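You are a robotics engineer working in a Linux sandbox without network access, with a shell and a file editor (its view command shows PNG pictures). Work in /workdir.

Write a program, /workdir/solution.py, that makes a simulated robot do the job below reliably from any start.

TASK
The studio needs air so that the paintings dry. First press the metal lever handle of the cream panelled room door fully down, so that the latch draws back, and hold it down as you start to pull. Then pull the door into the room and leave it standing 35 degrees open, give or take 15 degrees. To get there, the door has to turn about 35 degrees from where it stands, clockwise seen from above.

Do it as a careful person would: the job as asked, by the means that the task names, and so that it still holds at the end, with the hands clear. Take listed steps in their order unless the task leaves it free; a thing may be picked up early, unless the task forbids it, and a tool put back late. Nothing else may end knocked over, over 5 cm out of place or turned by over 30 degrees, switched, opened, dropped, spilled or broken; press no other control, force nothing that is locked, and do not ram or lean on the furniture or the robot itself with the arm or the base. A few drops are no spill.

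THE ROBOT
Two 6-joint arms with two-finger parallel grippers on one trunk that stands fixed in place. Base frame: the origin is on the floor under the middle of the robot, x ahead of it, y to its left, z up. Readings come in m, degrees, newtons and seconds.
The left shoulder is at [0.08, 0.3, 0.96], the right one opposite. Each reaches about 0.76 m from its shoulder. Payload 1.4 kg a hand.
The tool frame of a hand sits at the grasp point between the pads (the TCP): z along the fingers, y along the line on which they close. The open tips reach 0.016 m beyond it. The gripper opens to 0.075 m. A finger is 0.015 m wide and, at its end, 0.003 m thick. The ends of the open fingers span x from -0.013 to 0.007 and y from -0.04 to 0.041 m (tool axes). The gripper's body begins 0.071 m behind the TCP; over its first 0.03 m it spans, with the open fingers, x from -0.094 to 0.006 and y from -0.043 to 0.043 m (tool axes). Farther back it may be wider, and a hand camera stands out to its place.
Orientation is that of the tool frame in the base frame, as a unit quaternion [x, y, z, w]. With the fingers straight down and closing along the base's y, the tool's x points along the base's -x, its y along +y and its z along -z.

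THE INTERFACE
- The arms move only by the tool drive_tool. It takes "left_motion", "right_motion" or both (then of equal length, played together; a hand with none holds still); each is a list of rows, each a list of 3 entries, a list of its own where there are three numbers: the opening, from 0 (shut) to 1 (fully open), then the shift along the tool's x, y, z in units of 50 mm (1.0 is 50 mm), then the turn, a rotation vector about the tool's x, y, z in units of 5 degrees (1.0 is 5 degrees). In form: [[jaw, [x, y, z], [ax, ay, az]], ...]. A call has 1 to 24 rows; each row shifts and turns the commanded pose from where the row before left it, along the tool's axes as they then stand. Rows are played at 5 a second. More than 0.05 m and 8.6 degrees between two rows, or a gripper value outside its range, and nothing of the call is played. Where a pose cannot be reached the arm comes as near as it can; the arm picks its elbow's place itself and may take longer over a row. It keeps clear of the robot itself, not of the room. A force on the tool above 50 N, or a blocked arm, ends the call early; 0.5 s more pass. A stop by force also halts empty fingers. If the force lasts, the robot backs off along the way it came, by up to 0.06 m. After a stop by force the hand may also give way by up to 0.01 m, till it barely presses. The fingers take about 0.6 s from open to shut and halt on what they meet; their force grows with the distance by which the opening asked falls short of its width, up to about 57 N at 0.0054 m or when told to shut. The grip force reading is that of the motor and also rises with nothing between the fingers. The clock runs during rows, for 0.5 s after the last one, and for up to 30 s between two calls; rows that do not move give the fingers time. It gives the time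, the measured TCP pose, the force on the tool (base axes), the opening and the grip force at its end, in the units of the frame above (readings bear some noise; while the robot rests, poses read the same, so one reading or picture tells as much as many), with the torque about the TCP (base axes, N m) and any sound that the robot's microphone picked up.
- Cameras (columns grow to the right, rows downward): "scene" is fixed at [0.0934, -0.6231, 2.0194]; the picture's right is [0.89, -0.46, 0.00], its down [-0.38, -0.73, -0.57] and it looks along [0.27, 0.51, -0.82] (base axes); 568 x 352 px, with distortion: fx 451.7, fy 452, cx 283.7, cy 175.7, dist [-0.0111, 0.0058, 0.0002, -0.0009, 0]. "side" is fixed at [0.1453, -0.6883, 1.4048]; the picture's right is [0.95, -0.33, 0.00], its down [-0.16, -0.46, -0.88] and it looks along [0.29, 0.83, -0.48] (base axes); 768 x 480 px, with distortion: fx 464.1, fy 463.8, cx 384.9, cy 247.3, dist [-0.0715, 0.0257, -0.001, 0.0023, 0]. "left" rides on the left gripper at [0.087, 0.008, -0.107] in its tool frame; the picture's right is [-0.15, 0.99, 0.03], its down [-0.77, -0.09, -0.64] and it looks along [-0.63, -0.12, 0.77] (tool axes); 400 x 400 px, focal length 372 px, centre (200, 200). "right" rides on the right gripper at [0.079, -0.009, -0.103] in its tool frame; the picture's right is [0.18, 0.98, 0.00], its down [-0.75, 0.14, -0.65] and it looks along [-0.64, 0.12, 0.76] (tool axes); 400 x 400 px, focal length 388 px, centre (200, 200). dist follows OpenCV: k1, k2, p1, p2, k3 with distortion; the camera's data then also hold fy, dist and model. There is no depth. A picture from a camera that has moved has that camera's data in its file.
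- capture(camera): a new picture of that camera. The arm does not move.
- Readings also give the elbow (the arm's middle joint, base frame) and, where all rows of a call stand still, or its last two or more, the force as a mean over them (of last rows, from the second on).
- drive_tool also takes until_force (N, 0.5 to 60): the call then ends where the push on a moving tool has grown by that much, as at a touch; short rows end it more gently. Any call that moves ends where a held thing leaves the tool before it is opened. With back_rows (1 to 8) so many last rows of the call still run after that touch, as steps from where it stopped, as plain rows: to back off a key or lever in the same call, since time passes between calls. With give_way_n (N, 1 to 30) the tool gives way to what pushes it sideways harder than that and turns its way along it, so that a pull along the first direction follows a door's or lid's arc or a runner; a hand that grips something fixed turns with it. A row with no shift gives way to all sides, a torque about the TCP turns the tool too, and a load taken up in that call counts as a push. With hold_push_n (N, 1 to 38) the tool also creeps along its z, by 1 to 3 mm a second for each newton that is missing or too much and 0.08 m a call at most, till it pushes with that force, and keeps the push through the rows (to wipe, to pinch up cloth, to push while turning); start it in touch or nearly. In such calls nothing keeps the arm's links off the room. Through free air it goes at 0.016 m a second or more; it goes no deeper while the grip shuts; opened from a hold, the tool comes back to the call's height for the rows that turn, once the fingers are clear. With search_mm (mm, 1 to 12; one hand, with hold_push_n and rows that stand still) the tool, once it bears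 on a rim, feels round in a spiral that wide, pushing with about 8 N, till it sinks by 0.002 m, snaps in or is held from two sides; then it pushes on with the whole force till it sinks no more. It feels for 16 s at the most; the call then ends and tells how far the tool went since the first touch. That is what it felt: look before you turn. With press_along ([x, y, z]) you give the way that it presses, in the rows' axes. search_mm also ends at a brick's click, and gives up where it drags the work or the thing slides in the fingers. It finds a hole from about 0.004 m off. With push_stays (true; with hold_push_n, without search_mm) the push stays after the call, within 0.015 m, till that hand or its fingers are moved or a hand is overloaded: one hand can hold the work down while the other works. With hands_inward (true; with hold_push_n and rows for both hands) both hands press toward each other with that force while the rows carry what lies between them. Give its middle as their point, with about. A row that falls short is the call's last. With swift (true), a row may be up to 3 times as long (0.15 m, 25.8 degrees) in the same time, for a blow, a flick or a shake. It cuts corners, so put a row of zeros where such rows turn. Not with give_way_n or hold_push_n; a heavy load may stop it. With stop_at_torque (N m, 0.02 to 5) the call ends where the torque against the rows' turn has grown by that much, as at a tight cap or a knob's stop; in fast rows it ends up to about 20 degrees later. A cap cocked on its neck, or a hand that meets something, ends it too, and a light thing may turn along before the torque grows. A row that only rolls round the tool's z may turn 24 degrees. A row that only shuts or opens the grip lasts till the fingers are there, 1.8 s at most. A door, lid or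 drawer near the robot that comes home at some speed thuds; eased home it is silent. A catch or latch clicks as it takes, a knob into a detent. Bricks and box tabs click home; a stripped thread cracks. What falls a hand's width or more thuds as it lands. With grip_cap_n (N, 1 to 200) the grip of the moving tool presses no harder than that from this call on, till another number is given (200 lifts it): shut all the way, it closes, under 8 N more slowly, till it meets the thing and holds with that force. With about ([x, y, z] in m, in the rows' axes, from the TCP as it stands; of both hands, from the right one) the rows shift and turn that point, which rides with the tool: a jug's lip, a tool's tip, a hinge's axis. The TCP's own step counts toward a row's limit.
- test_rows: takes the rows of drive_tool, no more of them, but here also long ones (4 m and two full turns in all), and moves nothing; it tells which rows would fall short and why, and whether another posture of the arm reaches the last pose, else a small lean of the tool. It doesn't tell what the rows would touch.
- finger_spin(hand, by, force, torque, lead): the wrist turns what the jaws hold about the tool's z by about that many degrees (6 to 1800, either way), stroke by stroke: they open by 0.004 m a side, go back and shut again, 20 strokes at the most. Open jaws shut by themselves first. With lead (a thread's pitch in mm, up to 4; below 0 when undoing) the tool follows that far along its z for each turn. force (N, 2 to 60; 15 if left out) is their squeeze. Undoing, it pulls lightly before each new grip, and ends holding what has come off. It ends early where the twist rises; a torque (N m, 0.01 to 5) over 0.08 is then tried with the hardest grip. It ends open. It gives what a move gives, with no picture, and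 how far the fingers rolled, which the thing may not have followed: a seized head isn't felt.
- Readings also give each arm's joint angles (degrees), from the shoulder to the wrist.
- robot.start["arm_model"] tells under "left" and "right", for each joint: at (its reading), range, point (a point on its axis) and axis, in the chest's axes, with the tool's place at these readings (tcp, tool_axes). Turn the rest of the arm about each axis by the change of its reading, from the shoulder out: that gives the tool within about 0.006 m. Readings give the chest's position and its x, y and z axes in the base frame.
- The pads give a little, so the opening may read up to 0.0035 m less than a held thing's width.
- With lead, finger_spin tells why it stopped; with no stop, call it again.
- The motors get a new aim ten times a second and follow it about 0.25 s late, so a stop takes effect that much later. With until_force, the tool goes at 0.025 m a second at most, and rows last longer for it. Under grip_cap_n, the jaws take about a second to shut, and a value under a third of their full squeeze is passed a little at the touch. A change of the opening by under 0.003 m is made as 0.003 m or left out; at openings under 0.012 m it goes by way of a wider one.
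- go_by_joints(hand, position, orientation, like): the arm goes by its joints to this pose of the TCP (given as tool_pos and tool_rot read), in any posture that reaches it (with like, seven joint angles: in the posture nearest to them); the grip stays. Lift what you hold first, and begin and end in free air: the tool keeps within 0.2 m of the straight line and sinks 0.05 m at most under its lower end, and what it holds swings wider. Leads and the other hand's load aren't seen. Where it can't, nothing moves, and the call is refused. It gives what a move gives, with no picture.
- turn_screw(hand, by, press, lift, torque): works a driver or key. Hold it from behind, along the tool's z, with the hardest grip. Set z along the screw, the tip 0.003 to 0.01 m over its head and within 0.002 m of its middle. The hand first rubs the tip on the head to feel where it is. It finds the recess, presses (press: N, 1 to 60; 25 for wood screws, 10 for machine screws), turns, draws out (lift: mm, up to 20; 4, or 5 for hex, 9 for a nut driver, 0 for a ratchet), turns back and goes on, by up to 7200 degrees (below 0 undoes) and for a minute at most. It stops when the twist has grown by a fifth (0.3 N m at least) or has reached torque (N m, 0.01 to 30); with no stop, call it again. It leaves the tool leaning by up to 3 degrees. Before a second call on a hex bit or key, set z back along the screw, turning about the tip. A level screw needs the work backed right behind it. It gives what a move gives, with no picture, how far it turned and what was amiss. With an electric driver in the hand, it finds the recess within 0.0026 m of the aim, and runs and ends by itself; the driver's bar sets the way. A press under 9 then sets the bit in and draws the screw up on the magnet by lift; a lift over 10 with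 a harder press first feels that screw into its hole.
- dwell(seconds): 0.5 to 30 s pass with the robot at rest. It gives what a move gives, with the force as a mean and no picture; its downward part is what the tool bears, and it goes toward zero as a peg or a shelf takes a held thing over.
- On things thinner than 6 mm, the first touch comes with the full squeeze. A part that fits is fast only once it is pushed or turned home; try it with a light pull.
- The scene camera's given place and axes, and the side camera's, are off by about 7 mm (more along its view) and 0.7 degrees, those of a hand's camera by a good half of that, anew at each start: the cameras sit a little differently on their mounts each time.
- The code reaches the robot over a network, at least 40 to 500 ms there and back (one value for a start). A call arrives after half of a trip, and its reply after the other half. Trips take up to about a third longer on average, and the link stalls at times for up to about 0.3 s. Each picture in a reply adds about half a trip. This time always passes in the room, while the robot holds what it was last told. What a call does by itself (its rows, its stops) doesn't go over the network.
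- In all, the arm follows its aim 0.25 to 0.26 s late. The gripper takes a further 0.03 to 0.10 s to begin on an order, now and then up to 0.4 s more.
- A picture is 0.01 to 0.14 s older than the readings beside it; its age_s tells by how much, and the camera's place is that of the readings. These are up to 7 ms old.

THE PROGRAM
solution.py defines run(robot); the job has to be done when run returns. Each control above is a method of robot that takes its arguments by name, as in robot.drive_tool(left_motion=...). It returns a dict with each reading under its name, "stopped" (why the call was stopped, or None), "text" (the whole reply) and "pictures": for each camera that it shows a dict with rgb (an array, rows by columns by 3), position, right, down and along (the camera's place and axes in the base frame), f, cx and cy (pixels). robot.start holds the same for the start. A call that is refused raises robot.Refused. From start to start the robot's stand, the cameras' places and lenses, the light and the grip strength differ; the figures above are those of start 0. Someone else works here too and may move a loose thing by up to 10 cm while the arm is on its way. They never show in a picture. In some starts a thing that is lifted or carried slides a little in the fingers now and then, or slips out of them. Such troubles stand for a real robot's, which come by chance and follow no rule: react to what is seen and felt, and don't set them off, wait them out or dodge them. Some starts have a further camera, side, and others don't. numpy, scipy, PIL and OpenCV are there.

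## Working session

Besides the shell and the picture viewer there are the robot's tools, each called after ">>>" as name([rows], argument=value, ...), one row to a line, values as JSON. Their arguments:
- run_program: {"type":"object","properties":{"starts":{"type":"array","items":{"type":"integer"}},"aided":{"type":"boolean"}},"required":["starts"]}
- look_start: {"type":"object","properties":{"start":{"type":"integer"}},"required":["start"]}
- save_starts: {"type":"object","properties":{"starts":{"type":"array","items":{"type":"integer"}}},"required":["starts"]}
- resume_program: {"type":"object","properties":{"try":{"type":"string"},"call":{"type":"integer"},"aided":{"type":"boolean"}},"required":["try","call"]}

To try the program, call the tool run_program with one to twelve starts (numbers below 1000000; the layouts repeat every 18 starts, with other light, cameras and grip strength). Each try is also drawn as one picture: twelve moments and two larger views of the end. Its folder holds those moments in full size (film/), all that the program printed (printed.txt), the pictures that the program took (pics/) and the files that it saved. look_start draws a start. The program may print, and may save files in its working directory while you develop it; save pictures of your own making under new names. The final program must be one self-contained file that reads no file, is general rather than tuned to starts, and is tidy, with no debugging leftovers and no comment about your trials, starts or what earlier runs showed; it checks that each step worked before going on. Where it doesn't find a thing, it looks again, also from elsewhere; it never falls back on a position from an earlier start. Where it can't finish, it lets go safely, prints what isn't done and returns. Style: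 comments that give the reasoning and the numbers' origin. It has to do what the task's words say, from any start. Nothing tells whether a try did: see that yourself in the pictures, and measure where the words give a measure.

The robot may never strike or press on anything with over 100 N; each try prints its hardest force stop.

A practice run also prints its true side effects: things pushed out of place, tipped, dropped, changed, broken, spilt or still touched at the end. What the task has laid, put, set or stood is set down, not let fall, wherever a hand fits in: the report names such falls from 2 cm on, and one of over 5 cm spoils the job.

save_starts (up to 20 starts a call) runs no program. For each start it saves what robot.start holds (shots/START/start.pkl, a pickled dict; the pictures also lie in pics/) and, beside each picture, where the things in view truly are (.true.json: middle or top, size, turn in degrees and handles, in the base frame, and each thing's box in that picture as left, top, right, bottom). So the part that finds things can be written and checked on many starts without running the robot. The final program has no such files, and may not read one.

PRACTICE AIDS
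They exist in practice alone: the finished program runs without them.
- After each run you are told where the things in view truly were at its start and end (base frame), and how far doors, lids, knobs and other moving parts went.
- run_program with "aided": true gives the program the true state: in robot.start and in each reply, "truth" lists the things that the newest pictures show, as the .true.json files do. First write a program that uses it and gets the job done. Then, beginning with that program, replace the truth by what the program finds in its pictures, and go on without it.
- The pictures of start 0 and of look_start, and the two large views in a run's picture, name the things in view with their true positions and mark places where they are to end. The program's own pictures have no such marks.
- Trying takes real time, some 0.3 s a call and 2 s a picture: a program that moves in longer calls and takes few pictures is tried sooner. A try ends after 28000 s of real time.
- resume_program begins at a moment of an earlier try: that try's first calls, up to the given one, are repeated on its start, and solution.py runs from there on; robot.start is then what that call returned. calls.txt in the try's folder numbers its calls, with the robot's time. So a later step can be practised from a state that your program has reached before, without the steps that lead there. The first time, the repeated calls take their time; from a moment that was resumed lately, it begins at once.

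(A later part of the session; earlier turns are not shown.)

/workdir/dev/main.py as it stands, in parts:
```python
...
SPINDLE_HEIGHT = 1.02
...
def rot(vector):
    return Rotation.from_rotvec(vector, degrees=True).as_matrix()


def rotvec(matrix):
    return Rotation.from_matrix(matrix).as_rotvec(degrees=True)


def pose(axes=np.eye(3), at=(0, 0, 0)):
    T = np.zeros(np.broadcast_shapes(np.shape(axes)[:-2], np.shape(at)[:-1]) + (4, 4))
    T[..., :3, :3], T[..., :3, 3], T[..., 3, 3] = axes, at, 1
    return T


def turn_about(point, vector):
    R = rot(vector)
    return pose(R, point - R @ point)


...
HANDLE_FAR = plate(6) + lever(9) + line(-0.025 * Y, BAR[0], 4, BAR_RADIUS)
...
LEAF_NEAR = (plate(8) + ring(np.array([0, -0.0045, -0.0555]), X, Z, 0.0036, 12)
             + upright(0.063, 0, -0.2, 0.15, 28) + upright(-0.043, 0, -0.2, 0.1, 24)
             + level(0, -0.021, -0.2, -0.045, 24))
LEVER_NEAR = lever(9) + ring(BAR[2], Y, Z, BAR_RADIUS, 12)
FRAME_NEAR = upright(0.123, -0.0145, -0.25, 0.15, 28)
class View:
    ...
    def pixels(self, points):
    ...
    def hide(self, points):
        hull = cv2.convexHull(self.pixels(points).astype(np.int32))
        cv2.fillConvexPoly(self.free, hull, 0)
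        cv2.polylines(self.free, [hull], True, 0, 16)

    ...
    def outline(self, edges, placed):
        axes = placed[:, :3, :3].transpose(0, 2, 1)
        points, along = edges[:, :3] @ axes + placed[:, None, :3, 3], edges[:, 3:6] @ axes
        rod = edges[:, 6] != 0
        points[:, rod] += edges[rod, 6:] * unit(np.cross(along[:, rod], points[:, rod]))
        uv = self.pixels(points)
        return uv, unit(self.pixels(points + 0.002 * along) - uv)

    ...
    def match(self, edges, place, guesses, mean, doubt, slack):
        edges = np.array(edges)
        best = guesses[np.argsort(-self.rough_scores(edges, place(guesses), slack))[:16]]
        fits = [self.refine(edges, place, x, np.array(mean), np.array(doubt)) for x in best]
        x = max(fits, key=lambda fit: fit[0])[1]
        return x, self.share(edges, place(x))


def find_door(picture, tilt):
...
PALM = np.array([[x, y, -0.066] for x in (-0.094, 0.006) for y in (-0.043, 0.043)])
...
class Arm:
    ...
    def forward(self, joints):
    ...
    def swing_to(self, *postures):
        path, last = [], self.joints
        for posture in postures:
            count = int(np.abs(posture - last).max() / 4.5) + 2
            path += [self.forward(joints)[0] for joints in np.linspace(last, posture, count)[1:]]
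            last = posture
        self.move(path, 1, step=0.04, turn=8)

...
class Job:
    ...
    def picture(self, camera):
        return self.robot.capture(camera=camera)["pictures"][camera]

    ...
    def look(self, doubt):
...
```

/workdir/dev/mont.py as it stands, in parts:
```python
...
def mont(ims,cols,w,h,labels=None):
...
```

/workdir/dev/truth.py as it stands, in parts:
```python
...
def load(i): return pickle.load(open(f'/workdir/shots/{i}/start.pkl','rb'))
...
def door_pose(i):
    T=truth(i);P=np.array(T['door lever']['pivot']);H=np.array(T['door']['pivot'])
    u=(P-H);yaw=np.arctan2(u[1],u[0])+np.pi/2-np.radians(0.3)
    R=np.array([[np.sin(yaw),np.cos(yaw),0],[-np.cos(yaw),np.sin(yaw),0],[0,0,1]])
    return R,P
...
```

```bash
cd /workdir && cat dev/t_press.py dev/t_scene.py dev/t_plan.py dev/truth.py dev/mont.py
```

```text
import sys,time,glob;sys.path.insert(0,'dev')
from mont import *
import main as S
np.set_printoptions(precision=1,suppress=True,linewidth=200)
def draw(pic,read,opening,hand,edges,scale=1):
    v=S.View(pic);tool=S.inv(v.pose)@read
    for sign in (1,-1): v.hide(((S.FINGER+opening/2*S.Y)*[1,sign,1])@tool[:3,:3].T+tool[:3,3])
    v.hide(S.PALM@tool[:3,:3].T+tool[:3,3])
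    im=pic['rgb'][...,::-1].copy()
    cs,_=cv2.findContours(v.free,cv2.RETR_LIST,cv2.CHAIN_APPROX_SIMPLE);cv2.drawContours(im,cs,-1,(0,200,0),1)
    uv,_=v.outline(np.array(edges),(tool@S.inv(hand))[None]);uv=uv[0]
    for p in uv[v.free[v.cells(uv)]>0]: cv2.circle(im,tuple(np.round(p*8).astype(int)),8,(255,0,255),-1,cv2.LINE_AA,3)
    return im
if __name__=='__main__':
  ims=[]
  for f in sys.argv[1:]:
    seen,log=pickle.load(open(f+'/seen.pkl','rb'))
    for a,out,tr in seen[:3]: ims.append(draw(a[0],a[1],a[2],out[0],a[4]))
    H=seen[2][1][0]
    for k,(pic,read,op,tr,felt) in enumerate(log):
        E=S.LEAF_NEAR+S.FRAME_NEAR
        h,th,sh=S.see_hand(pic,read,op,S.pressed(35.)@H,E,np.array([.003,.003,.003,3,3,5,6]))
        c=S.inv(H)@np.r_[H[0,3],S.HOLD[1:],1];p=h@c
        print(f[-8:],tr['door lever'],'felt %.1f theta %.1f pos %.1f'%(felt,35+th,np.degrees(np.arctan2(-p[2],-p[0])-np.arctan2(.001,-H[0,3]))),p[:3]*1e3,'%.1f'%(1e3*np.hypot(p[0],p[2])),round(sh,2))
        if k==1: ims.append(draw(pic,read,op,h,E))
  cv2.imwrite('dev/z.png',mont(ims,4,400,400))
import sys,time;sys.path.insert(0,'dev')
from truth import *
from mont import *
import main as S
np.set_printoptions(precision=1,suppress=True,linewidth=200)
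cam=sys.argv[1];flip=len(sys.argv)>2 and sys.argv[2]=='flip'
ids=[int(a) for a in sys.argv[3].split(',')] if len(sys.argv)>3 else starts()
R=[]
for i in ids:
    d=load(i)
    if cam not in d['pictures']: continue
    p=dict(d['pictures'][cam])
    if flip: p['rgb']=p['rgb'][:,::-1].copy()
    t=time.time();D,C,sh=S.find_door(p,.4);Dt=S.pose(*door_pose(i));E=S.inv(Dt)@D
    R.append([i,*E[:3,3]*1e3,S.rotvec(E[:3,:3])[2],*np.atleast_1d(sh)*100,time.time()-t])
R=np.array(R);bad=(np.abs(R[:,1:4]).max(1)>20)|(np.abs(R[:,4])>1.5)
print(cam,'n',len(R),'bad',bad.sum());print(R[bad]);G=R[~bad]
if len(G): print('mean',G.mean(0),'\nstd',G.std(0),'\nmin',G.min(0),'\nmax',G.max(0))
import sys,time;sys.path.insert(0,'dev')
from truth import *
import main as S
np.set_printoptions(precision=0,suppress=True,linewidth=200)
class R: pass
for i in range(18):
    r=R();r.start=load(i);j=S.Job(r);j.door=S.pose(*door_pose(i));t=time.time();j.choose_arm();t=time.time()-t
    s,d,h=j.plan(j.arm);a=j.arm
    print(i,a.side,s,d,round(h.depth,3),round(h.swivel,1),'%.1fs'%t,a.solve(j.aim(S.backed(S.on_bar(s-20,d,0),.1))),a.solve(j.door@h.at(0.)),a.solve(j.door@h.at(0.,40,18)),a.solve(j.door@h.at(10.,40,18)),a.solve(S.backed(j.door@h.at(35.),.08)))
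import json,pickle,os,glob,numpy as np
def starts(): return sorted(int(x) for x in os.listdir('/workdir/shots'))
def load(i): return pickle.load(open(f'/workdir/shots/{i}/start.pkl','rb'))
def truth(i):
    T={}
    for f in glob.glob(f'/workdir/shots/{i}/pics/*.true.json'):
        for t in json.load(open(f))['things']: T[t['name']]=t
    return T
def door_pose(i):
    T=truth(i);P=np.array(T['door lever']['pivot']);H=np.array(T['door']['pivot'])
    u=(P-H);yaw=np.arctan2(u[1],u[0])+np.pi/2-np.radians(0.3)
    R=np.array([[np.sin(yaw),np.cos(yaw),0],[-np.cos(yaw),np.sin(yaw),0],[0,0,1]])
    return R,P
def proj(p,X):
    Rc=np.array([p['right'],p['down'],p['along']]);q=(X-p['position'])@Rc.T
    x=q[...,0]/q[...,2];y=q[...,1]/q[...,2]
    if p.get('dist') is not None:
        k1,k2,p1,p2,k3=p['dist'];r2=x*x+y*y;s=1+k1*r2+k2*r2*r2+k3*r2**3
        x,y=x*s+2*p1*x*y+p2*(r2+2*x*x),y*s+p1*(r2+2*y*y)+2*p2*x*y
    return np.stack([p['f']*x+p['cx'],p.get('fy',p['f'])*y+p['cy']],-1)
import sys,cv2,numpy as np,pickle,os
def mont(ims,cols,w,h,labels=None):
    rows=(len(ims)+cols-1)//cols
    M=np.zeros((rows*h,cols*w,3),np.uint8)
    for i,im in enumerate(ims):
        s=min(w/im.shape[1],h/im.shape[0])
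        im=cv2.resize(im,None,fx=s,fy=s,interpolation=cv2.INTER_AREA if s<1 else cv2.INTER_CUBIC)[:h,:w].copy()
        if labels: cv2.putText(im,str(labels[i]),(5,20),0,0.7,(0,255,255),2)
        r,c=divmod(i,cols)
        M[r*h:r*h+im.shape[0],c*w:c*w+im.shape[1]]=im
    return M
```

```bash
cd /workdir && cat > dev/t_lookout.py <<'E'
import sys,time;sys.path.insert(0,'dev')
from truth import *
import main as S
np.set_printoptions(precision=2,suppress=True,linewidth=200)
class R: pass
L=np.array([float(a) for a in sys.argv[1].split(',')])
for i in range(18):
    r=R();r.start=load(i);j=S.Job(r);D=S.pose(*door_pose(i));o=[i,D[:2,3],round(S.rotvec(D[:3,:3])[2])]
    for a in j.arms:
        v=S.View(r.start['pictures'][a.side]);c=S.inv(a.pose)@v.pose
        cl=min(-(S.inv(D)@a.forward(q)[0]@[0,0,.016,1])[1] for q in np.linspace(a.joints,L,20))
        T=a.forward(L)[0];p=(S.inv(T@c)@D)[:3,3]
        o+=[a.side,'clear %.2f'%cl,v.pixels(p).round(),round(p[2],2)]
        if i==0: print(T[:3,3],T[:3,2],(T@c)[:3,3],(T@c)[:3,2])
    print(*o)
E
python dev/t_lookout.py 28,-20,110,45,90,0;python dev/t_lookout.py 35,-65,130,-5,90,0
```

```text
[ 0.34 -0.15  1.07] [ 0.62  0.33 -0.71] [ 0.23 -0.22  1.09] [ 0.82  0.57 -0.09]
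[0.34 0.15 1.07] [ 0.62 -0.33 -0.71] [0.22 0.22 1.08] [ 0.82 -0.57 -0.1 ]
0 [0.82 0.07] -43 right clear 0.48 [142. 190.] 0.66 left clear 0.18 [338. 189.] 0.58
1 [0.84 0.03] -47 right clear 0.48 [142. 219.] 0.66 left clear 0.14 [288. 159.] 0.62
2 [0.8  0.04] -43 right clear 0.45 [158. 193.] 0.64 left clear 0.15 [303. 242.] 0.59
3 [ 0.8  -0.04] -49 right clear 0.42 [120. 192.] 0.61 left clear 0.15 [244. 190.] 0.63
4 [0.78 0.04] -47 right clear 0.45 [174. 175.] 0.62 left clear 0.18 [281. 192.] 0.58
5 [0.78 0.04] -40 right clear 0.42 [176. 226.] 0.61 left clear 0.11 [311. 188.] 0.56
6 [0.78 0.01] -47 right clear 0.43 [159. 209.] 0.61 left clear 0.15 [272. 181.] 0.59
7 [ 0.82 -0.07] -86 right clear 0.43 [ 95. 172.] 0.59 left clear 0.39 [212. 201.] 0.67
8 [0.82 0.08] -40 right clear 0.48 [176. 233.] 0.67 left clear 0.17 [324. 218.] 0.58
9 [0.78 0.04] -42 right clear 0.42 [186. 190.] 0.62 left clear 0.12 [312. 190.] 0.57
10 [ 0.79 -0.09] -93 right clear 0.38 [ 42. 162.] 0.54 left clear 0.41 [198. 212.] 0.66
11 [0.77 0.02] -48 right clear 0.43 [170. 191.] 0.61 left clear 0.16 [258. 220.] 0.58
12 [0.79 0.07] -44 right clear 0.47 [175. 186.] 0.65 left clear 0.17 [311. 167.] 0.57
13 [0.82 0.04] -45 right clear 0.47 [136. 241.] 0.64 left clear 0.18 [280. 222.] 0.61
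14 [0.8  0.09] -41 right clear 0.47 [191. 197.] 0.65 left clear 0.15 [340. 217.] 0.56
15 [0.77 0.08] -43 right clear 0.45 [178. 234.] 0.63 left clear 0.15 [340. 176.] 0.54
16 [0.83 0.05] -45 right clear 0.48 [182. 204.] 0.67 left clear 0.13 [291. 201.] 0.61
17 [0.81 0.09] -42 right clear 0.48 [193. 176.] 0.66 left clear 0.17 [340. 166.] 0.56
[ 0.23 -0.18  1.31] [0.71 0.5  0.5 ] [ 0.19 -0.22  1.19] [0.21 0.29 0.93]
[0.23 0.18 1.31] [ 0.71 -0.5   0.5 ] [0.19 0.22 1.18] [ 0.22 -0.3   0.93]
0 [0.82 0.07] -43 right clear 0.46 [  -8. -382.] 0.06 left clear 0.18 [ 757. -358.] 0.03
1 [0.84 0.03] -47 right clear 0.45 [  18. -372.] 0.13 left clear 0.14 [ 774. -375.] 0.01
2 [0.8  0.04] -43 right clear 0.43 [-267. -396.] 0.06 left clear 0.14 [ 805. -406.] 0.12
3 [ 0.8  -0.04] -49 right clear 0.39 [-421. -421.] 0.07 left clear 0.14 [ 764. -364.] 0.05
4 [0.78 0.04] -47 right clear 0.42 [-298. -394.] 0.03 left clear 0.16 [ 770. -371.] 0.04
5 [0.78 0.04] -40 right clear 0.40 [ -80. -418.] 0.11 left clear 0.11 [ 792. -393.] 0.03
6 [0.78 0.01] -47 right clear 0.40 [-125. -396.] 0.09 left clear 0.14 [ 780. -381.] 0.03
7 [ 0.82 -0.07] -86 right clear 0.39 [-368. -368.] 0.02 left clear 0.36 [ 478. -341.] 0.08
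8 [0.82 0.08] -40 right clear 0.46 [  29. -424.] 0.14 left clear 0.16 [ 769. -370.] 0.09
9 [0.78 0.04] -42 right clear 0.40 [ -86. -340.] 0.06 left clear 0.12 [ 796. -397.] 0.04
10 [ 0.79 -0.09] -93 right clear 0.34 [-396. -396.] 0.0 left clear 0.37 [ 188. -379.] 0.1
11 [0.77 0.02] -48 right clear 0.40 [-330. -330.] 0.05 left clear 0.15 [ 700. -301.] 0.09
12 [0.79 0.07] -44 right clear 0.44 [  21. -348.] 0.06 left clear 0.16 [ 772. -374.] 0.0
13 [0.82 0.04] -45 right clear 0.44 [-163. -355.] 0.14 left clear 0.17 [ 638. -319.] 0.11
14 [0.8  0.09] -41 right clear 0.45 [ 284. -362.] 0.07 left clear 0.15 [ 784. -385.] 0.07
15 [0.77 0.08] -43 right clear 0.43 [  51. -344.] 0.13 left clear 0.15 [ 820. -422.] -0.0
16 [0.83 0.05] -45 right clear 0.46 [-233. -301.] 0.1 left clear 0.13 [ 714. -315.] 0.07
17 [0.81 0.09] -42 right clear 0.46 [-395. -395.] 0.04 left clear 0.16 [ 786. -387.] 0.01
```

```bash
cd /workdir && cat > dev/exp_look.py <<'E'

import pickle
def run(robot):
    j = Job(robot)
    for a in j.arms:
        a.swing_to(np.array([28, -20, 110, 45, 90, 0]))
        print(a.joints)
    P = {c: j.picture(c) for c in robot.start["pictures"]}
    pickle.dump((P, {a.side: a.pose for a in j.arms}, robot.start.get('truth')), open('look.pkl', 'wb'))
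E
cat dev/main.py dev/exp_look.py > solution.py
```

```text
(no output)
```

>>> run_program(starts=[0,1,3,5,7,8,10,14,15,16], aided=true)

```text
start 0: the program ran to its end; ended at 5 s after 6 calls; force stops 0; side effects: none; picture: runs/006_start0/film.png
truly, at the start (base frame, m): door lever middle [0.805, 0.114, 1.024], turned to -0.0 degrees (shut 0.0, open 40.0); door middle [0.594, 0.311, 1.002], turned to 0.0 degrees (shut 0.0, open 100.0)
truly, at the end (base frame, m): door lever middle [0.805, 0.114, 1.024], turned to -0.0 degrees (shut 0.0, open 40.0); door middle [0.594, 0.311, 1.002], turned to 0.0 degrees (shut 0.0, open 100.0)
truly, parts that move: door lever turns from 0 (shut) to 40 (open) degrees: -0 at the start, -0 to -0 on the way, -0 at the end; door turns from 0 (shut) to 100 (open) degrees: 0 at the start, 0 to 0 on the way, 0 at the end
[ 2.770e+01 -1.990e+01  1.099e+02  4.520e+01  8.960e+01 -1.000e-01]
[ 28.1 -19.9 110.6  45.2  90.2   0.3]

start 1: the program ran to its end; ended at 7 s after 6 calls; force stops 0; side effects: none; picture: runs/006_start1/film.png
truly, at the start (base frame, m): door lever middle [0.828, 0.073, 1.014], turned to -0.0 degrees (shut 0.0, open 40.0); door middle [0.632, 0.286, 0.992], turned to 0.0 degrees (shut 0.0, open 100.0)
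truly, at the end (base frame, m): door lever middle [0.828, 0.073, 1.014], turned to -0.0 degrees (shut 0.0, open 40.0); door middle [0.632, 0.286, 0.992], turned to 0.0 degrees (shut 0.0, open 100.0)
truly, parts that move: door lever turns from 0 (shut) to 40 (open) degrees: -0 at the start, -0 to -0 on the way, -0 at the end; door turns from 0 (shut) to 100 (open) degrees: 0 at the start, 0 to 0 on the way, 0 at the end
[ 28.  -19.4 109.2  45.8  90.1   0.2]
[ 27.7 -19.6 109.5  45.4  89.7  -0.2]

start 3: the program ran to its end; ended at 5 s after 6 calls; force stops 0; side effects: none; picture: runs/006_start3/film.png
truly, at the start (base frame, m): door lever middle [0.793, 0.007, 1.027], turned to -0.0 degrees (shut 0.0, open 40.0); door middle [0.602, 0.224, 1.006], turned to 0.0 degrees (shut 0.0, open 100.0)
truly, at the end (base frame, m): door lever middle [0.793, 0.007, 1.027], turned to -0.0 degrees (shut 0.0, open 40.0); door middle [0.602, 0.224, 1.006], turned to 0.0 degrees (shut 0.0, open 100.0)
truly, parts that move: door lever turns from 0 (shut) to 40 (open) degrees: -0 at the start, -0 to -0 on the way, -0 at the end; door turns from 0 (shut) to 100 (open) degrees: 0 at the start, 0 to 0 on the way, 0 at the end
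[ 27.7 -19.7 109.6  45.4  89.3  -0.4]
[ 28.  -19.6 110.5  45.3  89.9   0. ]

start 5: the program ran to its end; ended at 6 s after 6 calls; force stops 0; side effects: none; picture: runs/006_start5/film.png
truly, at the start (base frame, m): door lever middle [0.759, 0.084, 1.03], turned to -0.0 degrees (shut 0.0, open 40.0); door middle [0.537, 0.268, 1.008], turned to 0.0 degrees (shut 0.0, open 100.0)
truly, at the end (base frame, m): door lever middle [0.759, 0.084, 1.03], turned to -0.0 degrees (shut 0.0, open 40.0); door middle [0.537, 0.268, 1.008], turned to 0.0 degrees (shut 0.0, open 100.0)
truly, parts that move: door lever turns from 0 (shut) to 40 (open) degrees: -0 at the start, -0 to -0 on the way, -0 at the end; door turns from 0 (shut) to 100 (open) degrees: 0 at the start, 0 to 0 on the way, 0 at the end
[ 2.770e+01 -2.000e+01  1.097e+02  4.540e+01  8.990e+01  1.000e-01]
[ 27.9 -19.5 109.8  45.1  89.8   0.3]

start 7: the program ran to its end; ended at 8 s after 6 calls; force stops 0; side effects: none; picture: runs/006_start7/film.png
truly, at the start (base frame, m): door lever middle [0.837, -0.035, 1.023], turned to -0.0 degrees (shut 0.0, open 40.0); door middle [0.816, 0.253, 1.002], turned to 0.0 degrees (shut 0.0, open 100.0)
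truly, at the end (base frame, m): door lever middle [0.837, -0.035, 1.023], turned to -0.0 degrees (shut 0.0, open 40.0); door middle [0.816, 0.253, 1.002], turned to 0.0 degrees (shut 0.0, open 100.0)
truly, parts that move: door lever turns from 0 (shut) to 40 (open) degrees: -0 at the start, -0 to -0 on the way, -0 at the end; door turns from 0 (shut) to 100 (open) degrees: 0 at the start, 0 to 0 on the way, 0 at the end
[ 2.750e+01 -1.970e+01  1.096e+02  4.550e+01  8.970e+01 -1.000e-01]
[ 2.79e+01 -2.01e+01  1.10e+02  4.52e+01  9.01e+01  1.00e-01]

start 8: the program ran to its end; ended at 5 s after 6 calls; force stops 0; side effects: none; picture: runs/006_start8/film.png
truly, at the start (base frame, m): door lever middle [0.8, 0.121, 1.024], turned to -0.0 degrees (shut 0.0, open 40.0); door middle [0.58, 0.308, 1.002], turned to 0.0 degrees (shut 0.0, open 100.0)
truly, at the end (base frame, m): door lever middle [0.8, 0.121, 1.024], turned to -0.0 degrees (shut 0.0, open 40.0); door middle [0.58, 0.308, 1.002], turned to 0.0 degrees (shut 0.0, open 100.0)
truly, parts that move: door lever turns from 0 (shut) to 40 (open) degrees: -0 at the start, -0 to -0 on the way, -0 at the end; door turns from 0 (shut) to 100 (open) degrees: 0 at the start, 0 to 0 on the way, 0 at the end
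[ 27.6 -19.9 109.7  45.6  89.8   0. ]
[ 28.7 -20.3 110.7  45.6  90.2   0.3]

start 10: the program ran to its end; ended at 6 s after 6 calls; force stops 0; side effects: none; picture: runs/006_start10/film.png
truly, at the start (base frame, m): door lever middle [0.812, -0.056, 1.029], turned to -0.0 degrees (shut 0.0, open 40.0); door middle [0.828, 0.232, 1.007], turned to 0.0 degrees (shut 0.0, open 100.0)
truly, at the end (base frame, m): door lever middle [0.812, -0.056, 1.029], turned to -0.0 degrees (shut 0.0, open 40.0); door middle [0.828, 0.232, 1.007], turned to 0.0 degrees (shut 0.0, open 100.0)
truly, parts that move: door lever turns from 0 (shut) to 40 (open) degrees: -0 at the start, -0 to -0 on the way, -0 at the end; door turns from 0 (shut) to 100 (open) degrees: 0 at the start, 0 to 0 on the way, 0 at the end
[ 27.6 -19.5 109.3  45.5  90.    0.3]
[ 27.8 -19.5 109.6  45.3  89.9   0. ]

start 14: the program ran to its end; ended at 7 s after 6 calls; force stops 0; side effects: none; picture: runs/006_start14/film.png
truly, at the start (base frame, m): door lever middle [0.779, 0.126, 1.021], turned to -0.0 degrees (shut 0.0, open 40.0); door middle [0.561, 0.315, 1.0], turned to 0.0 degrees (shut 0.0, open 100.0)
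truly, at the end (base frame, m): door lever middle [0.779, 0.126, 1.021], turned to -0.0 degrees (shut 0.0, open 40.0); door middle [0.561, 0.315, 1.0], turned to 0.0 degrees (shut 0.0, open 100.0)
truly, parts that move: door lever turns from 0 (shut) to 40 (open) degrees: -0 at the start, -0 to -0 on the way, -0 at the end; door turns from 0 (shut) to 100 (open) degrees: 0 at the start, 0 to 0 on the way, 0 at the end
[ 27.7 -19.8 109.6  45.5  89.8  -0.4]
[ 27.7 -19.6 110.2  45.9  90.    0.2]

start 15: the program ran to its end; ended at 6 s after 6 calls; force stops 0; side effects: none; picture: runs/006_start15/film.png
truly, at the start (base frame, m): door lever middle [0.757, 0.119, 1.011], turned to -0.0 degrees (shut 0.0, open 40.0); door middle [0.545, 0.315, 0.99], turned to 0.0 degrees (shut 0.0, open 100.0)
truly, at the end (base frame, m): door lever middle [0.757, 0.119, 1.011], turned to -0.0 degrees (shut 0.0, open 40.0); door middle [0.545, 0.315, 0.99], turned to 0.0 degrees (shut 0.0, open 100.0)
truly, parts that move: door lever turns from 0 (shut) to 40 (open) degrees: -0 at the start, -0 to -0 on the way, -0 at the end; door turns from 0 (shut) to 100 (open) degrees: 0 at the start, 0 to 0 on the way, 0 at the end
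[ 27.4 -20.1 110.3  45.   89.5  -0.3]
[ 27.6 -19.6 110.   45.7  89.4  -0.5]

start 16: the program ran to its end; ended at 7 s after 6 calls; force stops 0; side effects: none; picture: runs/006_start16/film.png
truly, at the start (base frame, m): door lever middle [0.818, 0.091, 1.029], turned to -0.0 degrees (shut 0.0, open 40.0); door middle [0.615, 0.296, 1.007], turned to 0.0 degrees (shut 0.0, open 100.0)
truly, at the end (base frame, m): door lever middle [0.818, 0.091, 1.029], turned to -0.0 degrees (shut 0.0, open 40.0); door middle [0.615, 0.296, 1.007], turned to 0.0 degrees (shut 0.0, open 100.0)
truly, parts that move: door lever turns from 0 (shut) to 40 (open) degrees: -0 at the start, -0 to -0 on the way, -0 at the end; door turns from 0 (shut) to 100 (open) degrees: 0 at the start, 0 to 0 on the way, 0 at the end
[ 2.770e+01 -1.970e+01  1.096e+02  4.550e+01  8.980e+01 -1.000e-01]
[ 2.77e+01 -1.98e+01  1.10e+02  4.51e+01  8.96e+01  1.00e-01]
```

```bash
cd /workdir && cat > dev/t_look.py <<'E'
import sys,time,glob;sys.path.insert(0,'dev')
from truth import *
from mont import *
import main as S
np.set_printoptions(precision=1,suppress=True,linewidth=200)
ims=[];lab=[]
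cams=sys.argv[1].split(',');tilt=float(sys.argv[2]);flip=len(sys.argv)>3
for f in sorted(glob.glob('runs/006_*')):
    i=int(f.split('start')[1]);P,poses,_=pickle.load(open(f+'/look.pkl','rb'))
    for c in cams:
        if c not in P: continue
        p=dict(P[c])
        if flip: p['rgb']=p['rgb'][::-1].copy()
        t=time.time();D,C,sh=S.find_door(p,tilt);E=S.inv(S.pose(*door_pose(i)))@D
        print(i,c,E[:3,3]*1e3,round(S.rotvec(E[:3,:3])[2],1),round(sh,2),'%.1fs'%(time.time()-t))
        v=S.View(p);im=p['rgb'][...,::-1].copy();uv=v.outline(np.array(S.LEAF_FAR+S.FRAME_FAR),C[None])[0][0]
        for q in uv: cv2.circle(im,tuple(np.round(q*8).astype(int)),10,(255,0,255),-1,cv2.LINE_AA,3)
        ims.append(im);lab.append(f'{i} {c} {sh:.2f}')
cv2.imwrite('dev/z.png',mont(ims,5,380,380,lab))
E
OMP_NUM_THREADS=1 python dev/t_look.py right,left 3
```

```text
0 right [-16.7  -4.8  -0.2] 3.3 0.66 3.2s
0 left [133.6  52.5  -1.2] 5.4 0.37 2.7s
1 right [ 20.7 122.9   6.1] -58.3 0.32 3.5s
1 left [-39.9 -32.   13.7] -3.6 0.41 2.6s
10 right [-402.   -17.1   -9.4] -23.0 0.33 3.0s
10 left [ 2.2  3.3 -9. ] 1.6 0.56 2.5s
14 right [200.2 156.5   1.8] -87.7 0.34 2.9s
14 left [87.7 15.1 -1. ] -0.3 0.37 2.5s
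15 right [156.9 170.    3.4] -82.3 0.36 3.4s
15 left [231.2  69.4   6.9] -37.3 0.21 2.7s
16 right [ 96.5 179.3  -7.3] -53.3 0.35 3.2s
16 left [ 9.3 -8.2  0.1] -1.3 0.65 2.7s
3 right [ -8.  -12.2  -9.4] -71.4 0.29 3.3s
3 left [-5.4  0.4 -4.7] -3.0 0.67 2.6s
5 right [225.2 327.5 -13.6] -57.9 0.32 3.3s
5 left [134.7  87.7 -10.2] -5.6 0.49 2.9s
7 right [-64.5 134.1   3. ] -39.2 0.45 3.5s
7 left [10.7 -8.   2.1] -0.2 0.67 3.0s
8 right [71.3 81.8 -5. ] -31.4 0.56 3.6s
8 left [216.2 -49.8  -2.1] -3.4 0.26 2.9s
```

View /workdir/dev/z.png

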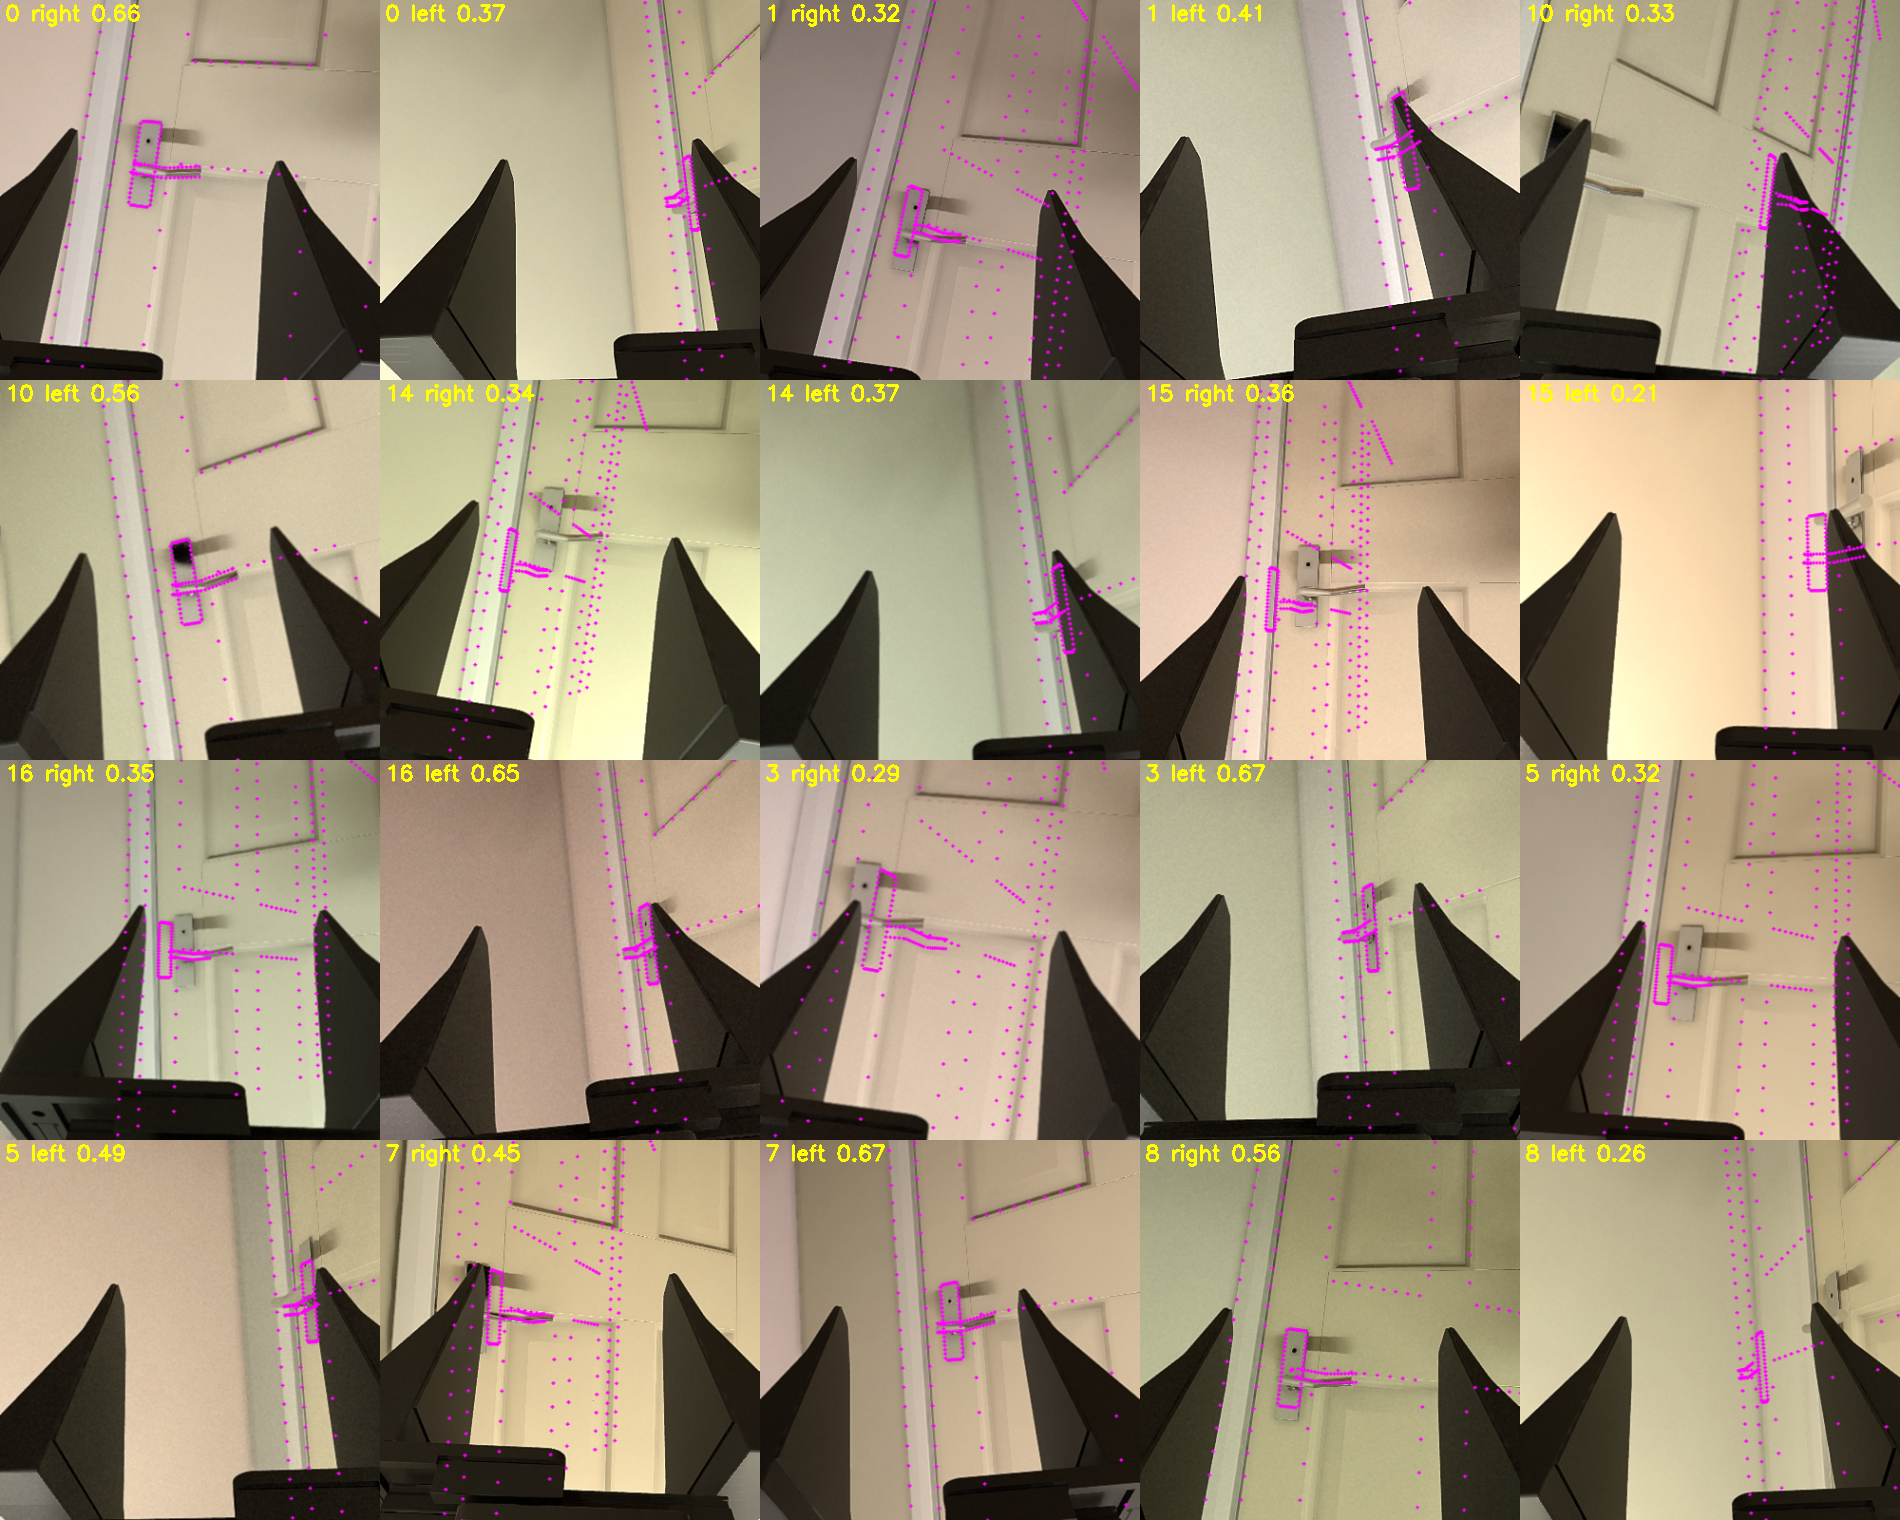

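```bash
cd /workdir && cat > dev/t_look2.py <<'E'
import sys,time,glob;sys.path.insert(0,'dev')
from truth import *
from mont import *
from main import *
import main as S
np.set_printoptions(precision=1,suppress=True,linewidth=200)
def fd(view, edges, tilt, N, slack):
    def door(x):
        return pose(rot(x[..., 3:4] * Z), x[..., :3])
    def place(x):
        return inv(view.pose) @ turn_about(view.pose[:3, 3], x[..., 4:5] * X + x[..., 5:6] * Y) @ door(x)
    mean = np.array([0.75, 0, SPINDLE_HEIGHT, -70, 0, 0])
    guesses = mean + np.random.default_rng(0).uniform(-1, 1, (N, 6)) * [0.22, 0.4, 0, 60, tilt, tilt]
    eye = inv(place(guesses))[:, :3, 3]
    guesses = guesses[(eye[:, 1] < -0.3) & (eye[:, 1] < -0.45 * np.abs(eye[:, 0]))]
    x, share = view.match(edges, place, guesses, mean, [0.3, 0.3, 0.01, 90, tilt, tilt], slack)
    return door(x), place(x), min(share, view.share(HANDLE_FAR, place(x))),x
ims=[];lab=[]
cams=sys.argv[1].split(',');tilt=float(sys.argv[2]);N=int(sys.argv[3]);slack=int(sys.argv[4])
E0=LEAF_NEAR+LEVER_NEAR+FRAME_NEAR
for f in sorted(glob.glob('runs/006_*')):
    i=int(f.split('start')[1]);P,poses,_=pickle.load(open(f+'/look.pkl','rb'))
    for c in cams:
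        p=dict(P[c]);v=View(p);tool=inv(v.pose)@poses[c]
        for sign in (1,-1): v.hide(((S.FINGER+.075/2*S.Y)*[1,sign,1])@tool[:3,:3].T+tool[:3,3])
        v.hide(S.PALM@tool[:3,:3].T+tool[:3,3])
        t=time.time();D,C,sh,x=fd(v,E0,tilt,N,slack);E=S.inv(S.pose(*door_pose(i)))@D
        print(i,c,E[:3,3]*1e3,round(S.rotvec(E[:3,:3])[2],1),x[4:],round(sh,2),'%.1fs'%(time.time()-t))
        im=p['rgb'][...,::-1].copy();uv=v.outline(np.array(E0),C[None])[0][0]
        for q in uv: cv2.circle(im,tuple(np.round(q*8).astype(int)),8,(255,0,255),-1,cv2.LINE_AA,3)
        ims.append(im);lab.append(f'{i} {c} {sh:.2f}')
cv2.imwrite('dev/z.png',mont(ims,5,380,380,lab))
E
export OMP_NUM_THREADS=1; python dev/t_look2.py right,left 3 150000 5 > dev/o1.txt & python dev/t_look2.py right,left 3 300000 9 > dev/o2.txt; wait; cat dev/o1.txt; echo; cat dev/o2.txt
```

```text
0 right [-13.4   3.5   1.1] 2.2 [-0.1  2. ] 0.69 2.4s
0 left [515.4  22.5  -3.7] 17.1 [0.6 0.8] 0.33 1.9s
1 right [-26.2  15.4  11.4] 1.3 [ 3.7 -1.1] 0.69 2.5s
1 left [  4.2 -14.8  -0.1] -2.2 [1.4 1.6] 0.67 1.8s
10 right [-37.8 112.   -3.1] -26.4 [ 3.7 -1.6] 0.63 2.1s
10 left [ 8.  16.1 -2.3] -1.5 [-1.3 -0.4] 0.58 1.8s
14 right [ 30.2 -11.3  -0.9] -2.3 [-3.3  3.1] 0.67 2.1s
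14 left [ 66.3 -60.4  -0.9] -12.3 [1.5 1.6] 0.17 1.8s
15 right [8.7 5.9 9.7] -0.8 [-1.7  2. ] 0.7 2.2s
15 left [638.4  82.7   6.8] 16.5 [0.4 3. ] 0.34 1.8s
16 right [-25.2   4.   -0. ] 2.8 [-2.3 -1.9] 0.64 2.1s
16 left [  4.  -10.7  -0.6] -1.2 [ 1.5 -0.2] 0.64 1.8s
3 right [23.7 -5.2 -7.4] -3.3 [0.1 2.5] 0.63 2.4s
3 left [6.7 4.4 0.8] -2.2 [0.5 2.1] 0.67 1.9s
5 right [ 8.3 -0.6 -5.3] -1.5 [ 3.3 -0. ] 0.64 2.4s
5 left [269.6  82.8 -13.8] -29.1 [0.4 3.8] 0.43 2.0s
7 right [-7.  14.1  2.8] 2.2 [ 0.4 -1.5] 0.63 2.4s
7 left [15.6 -0.2  0.9] -1.6 [0.8 0.3] 0.69 2.0s
8 right [ 26.2 -12.9   2.5] -3.8 [ 2.8 -1.8] 0.7 2.6s
8 left [595.5  53.7  -5.2] 15.3 [2.5 1.9] 0.4 1.9s

0 right [-13.4   3.5   1.1] 2.2 [-0.1  2. ] 0.69 4.1s
0 left [515.4  22.5  -3.7] 17.1 [0.6 0.8] 0.33 3.2s
1 right [-26.2  15.4  11.4] 1.3 [ 3.7 -1.1] 0.69 4.1s
1 left [  3.9 -14.9   0.4] -2.1 [1.4 1.7] 0.67 3.1s
10 right [-190.6 -318.9   -6.5] -21.1 [-0.  -0.1] 0.28 3.9s
10 left [ 7.5 15.  -5.5] -1.2 [-1.5 -0.6] 0.57 3.0s
14 right [ 30.2 -11.3  -0.9] -2.3 [-3.3  3.1] 0.67 3.8s
14 left [ 787.  -350.6   -1.2] -3.5 [ 1.7 -1. ] 0.82 3.3s
15 right [8.7 5.8 8.8] -0.8 [-1.7  2. ] 0.71 4.1s
15 left [-205.8  -54.9   14.3] -47.3 [-0.8 -0.3] 0.21 3.5s
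16 right [-25.2   4.   -0. ] 2.8 [-2.3 -1.9] 0.64 4.6s
16 left [152.9  43.8 -11.4] 2.5 [1.6 0.1] 0.47 3.5s
3 right [23.7 -5.2 -7.4] -3.3 [0.1 2.5] 0.63 4.3s
3 left [4.9 3.7 0.2] -2.1 [0.5 2. ] 0.67 3.0s
5 right [ 8.5 -0.1 -4.4] -1.6 [3.2 0.1] 0.64 3.9s
5 left [ 0.7 28.7 -4.8] 0.6 [0.4 2.7] 0.8 3.1s
7 right [-6.9 13.   1.6] 2.0 [ 0.4 -1.7] 0.67 3.7s
7 left [15.6 -0.2  0.9] -1.6 [0.8 0.3] 0.69 3.0s
8 right [ 26.2 -12.9   2.5] -3.8 [ 2.8 -1.8] 0.7 3.6s
8 left [614.7  58.   -4.8] 15.8 [2.  0.7] 0.38 3.0s
```

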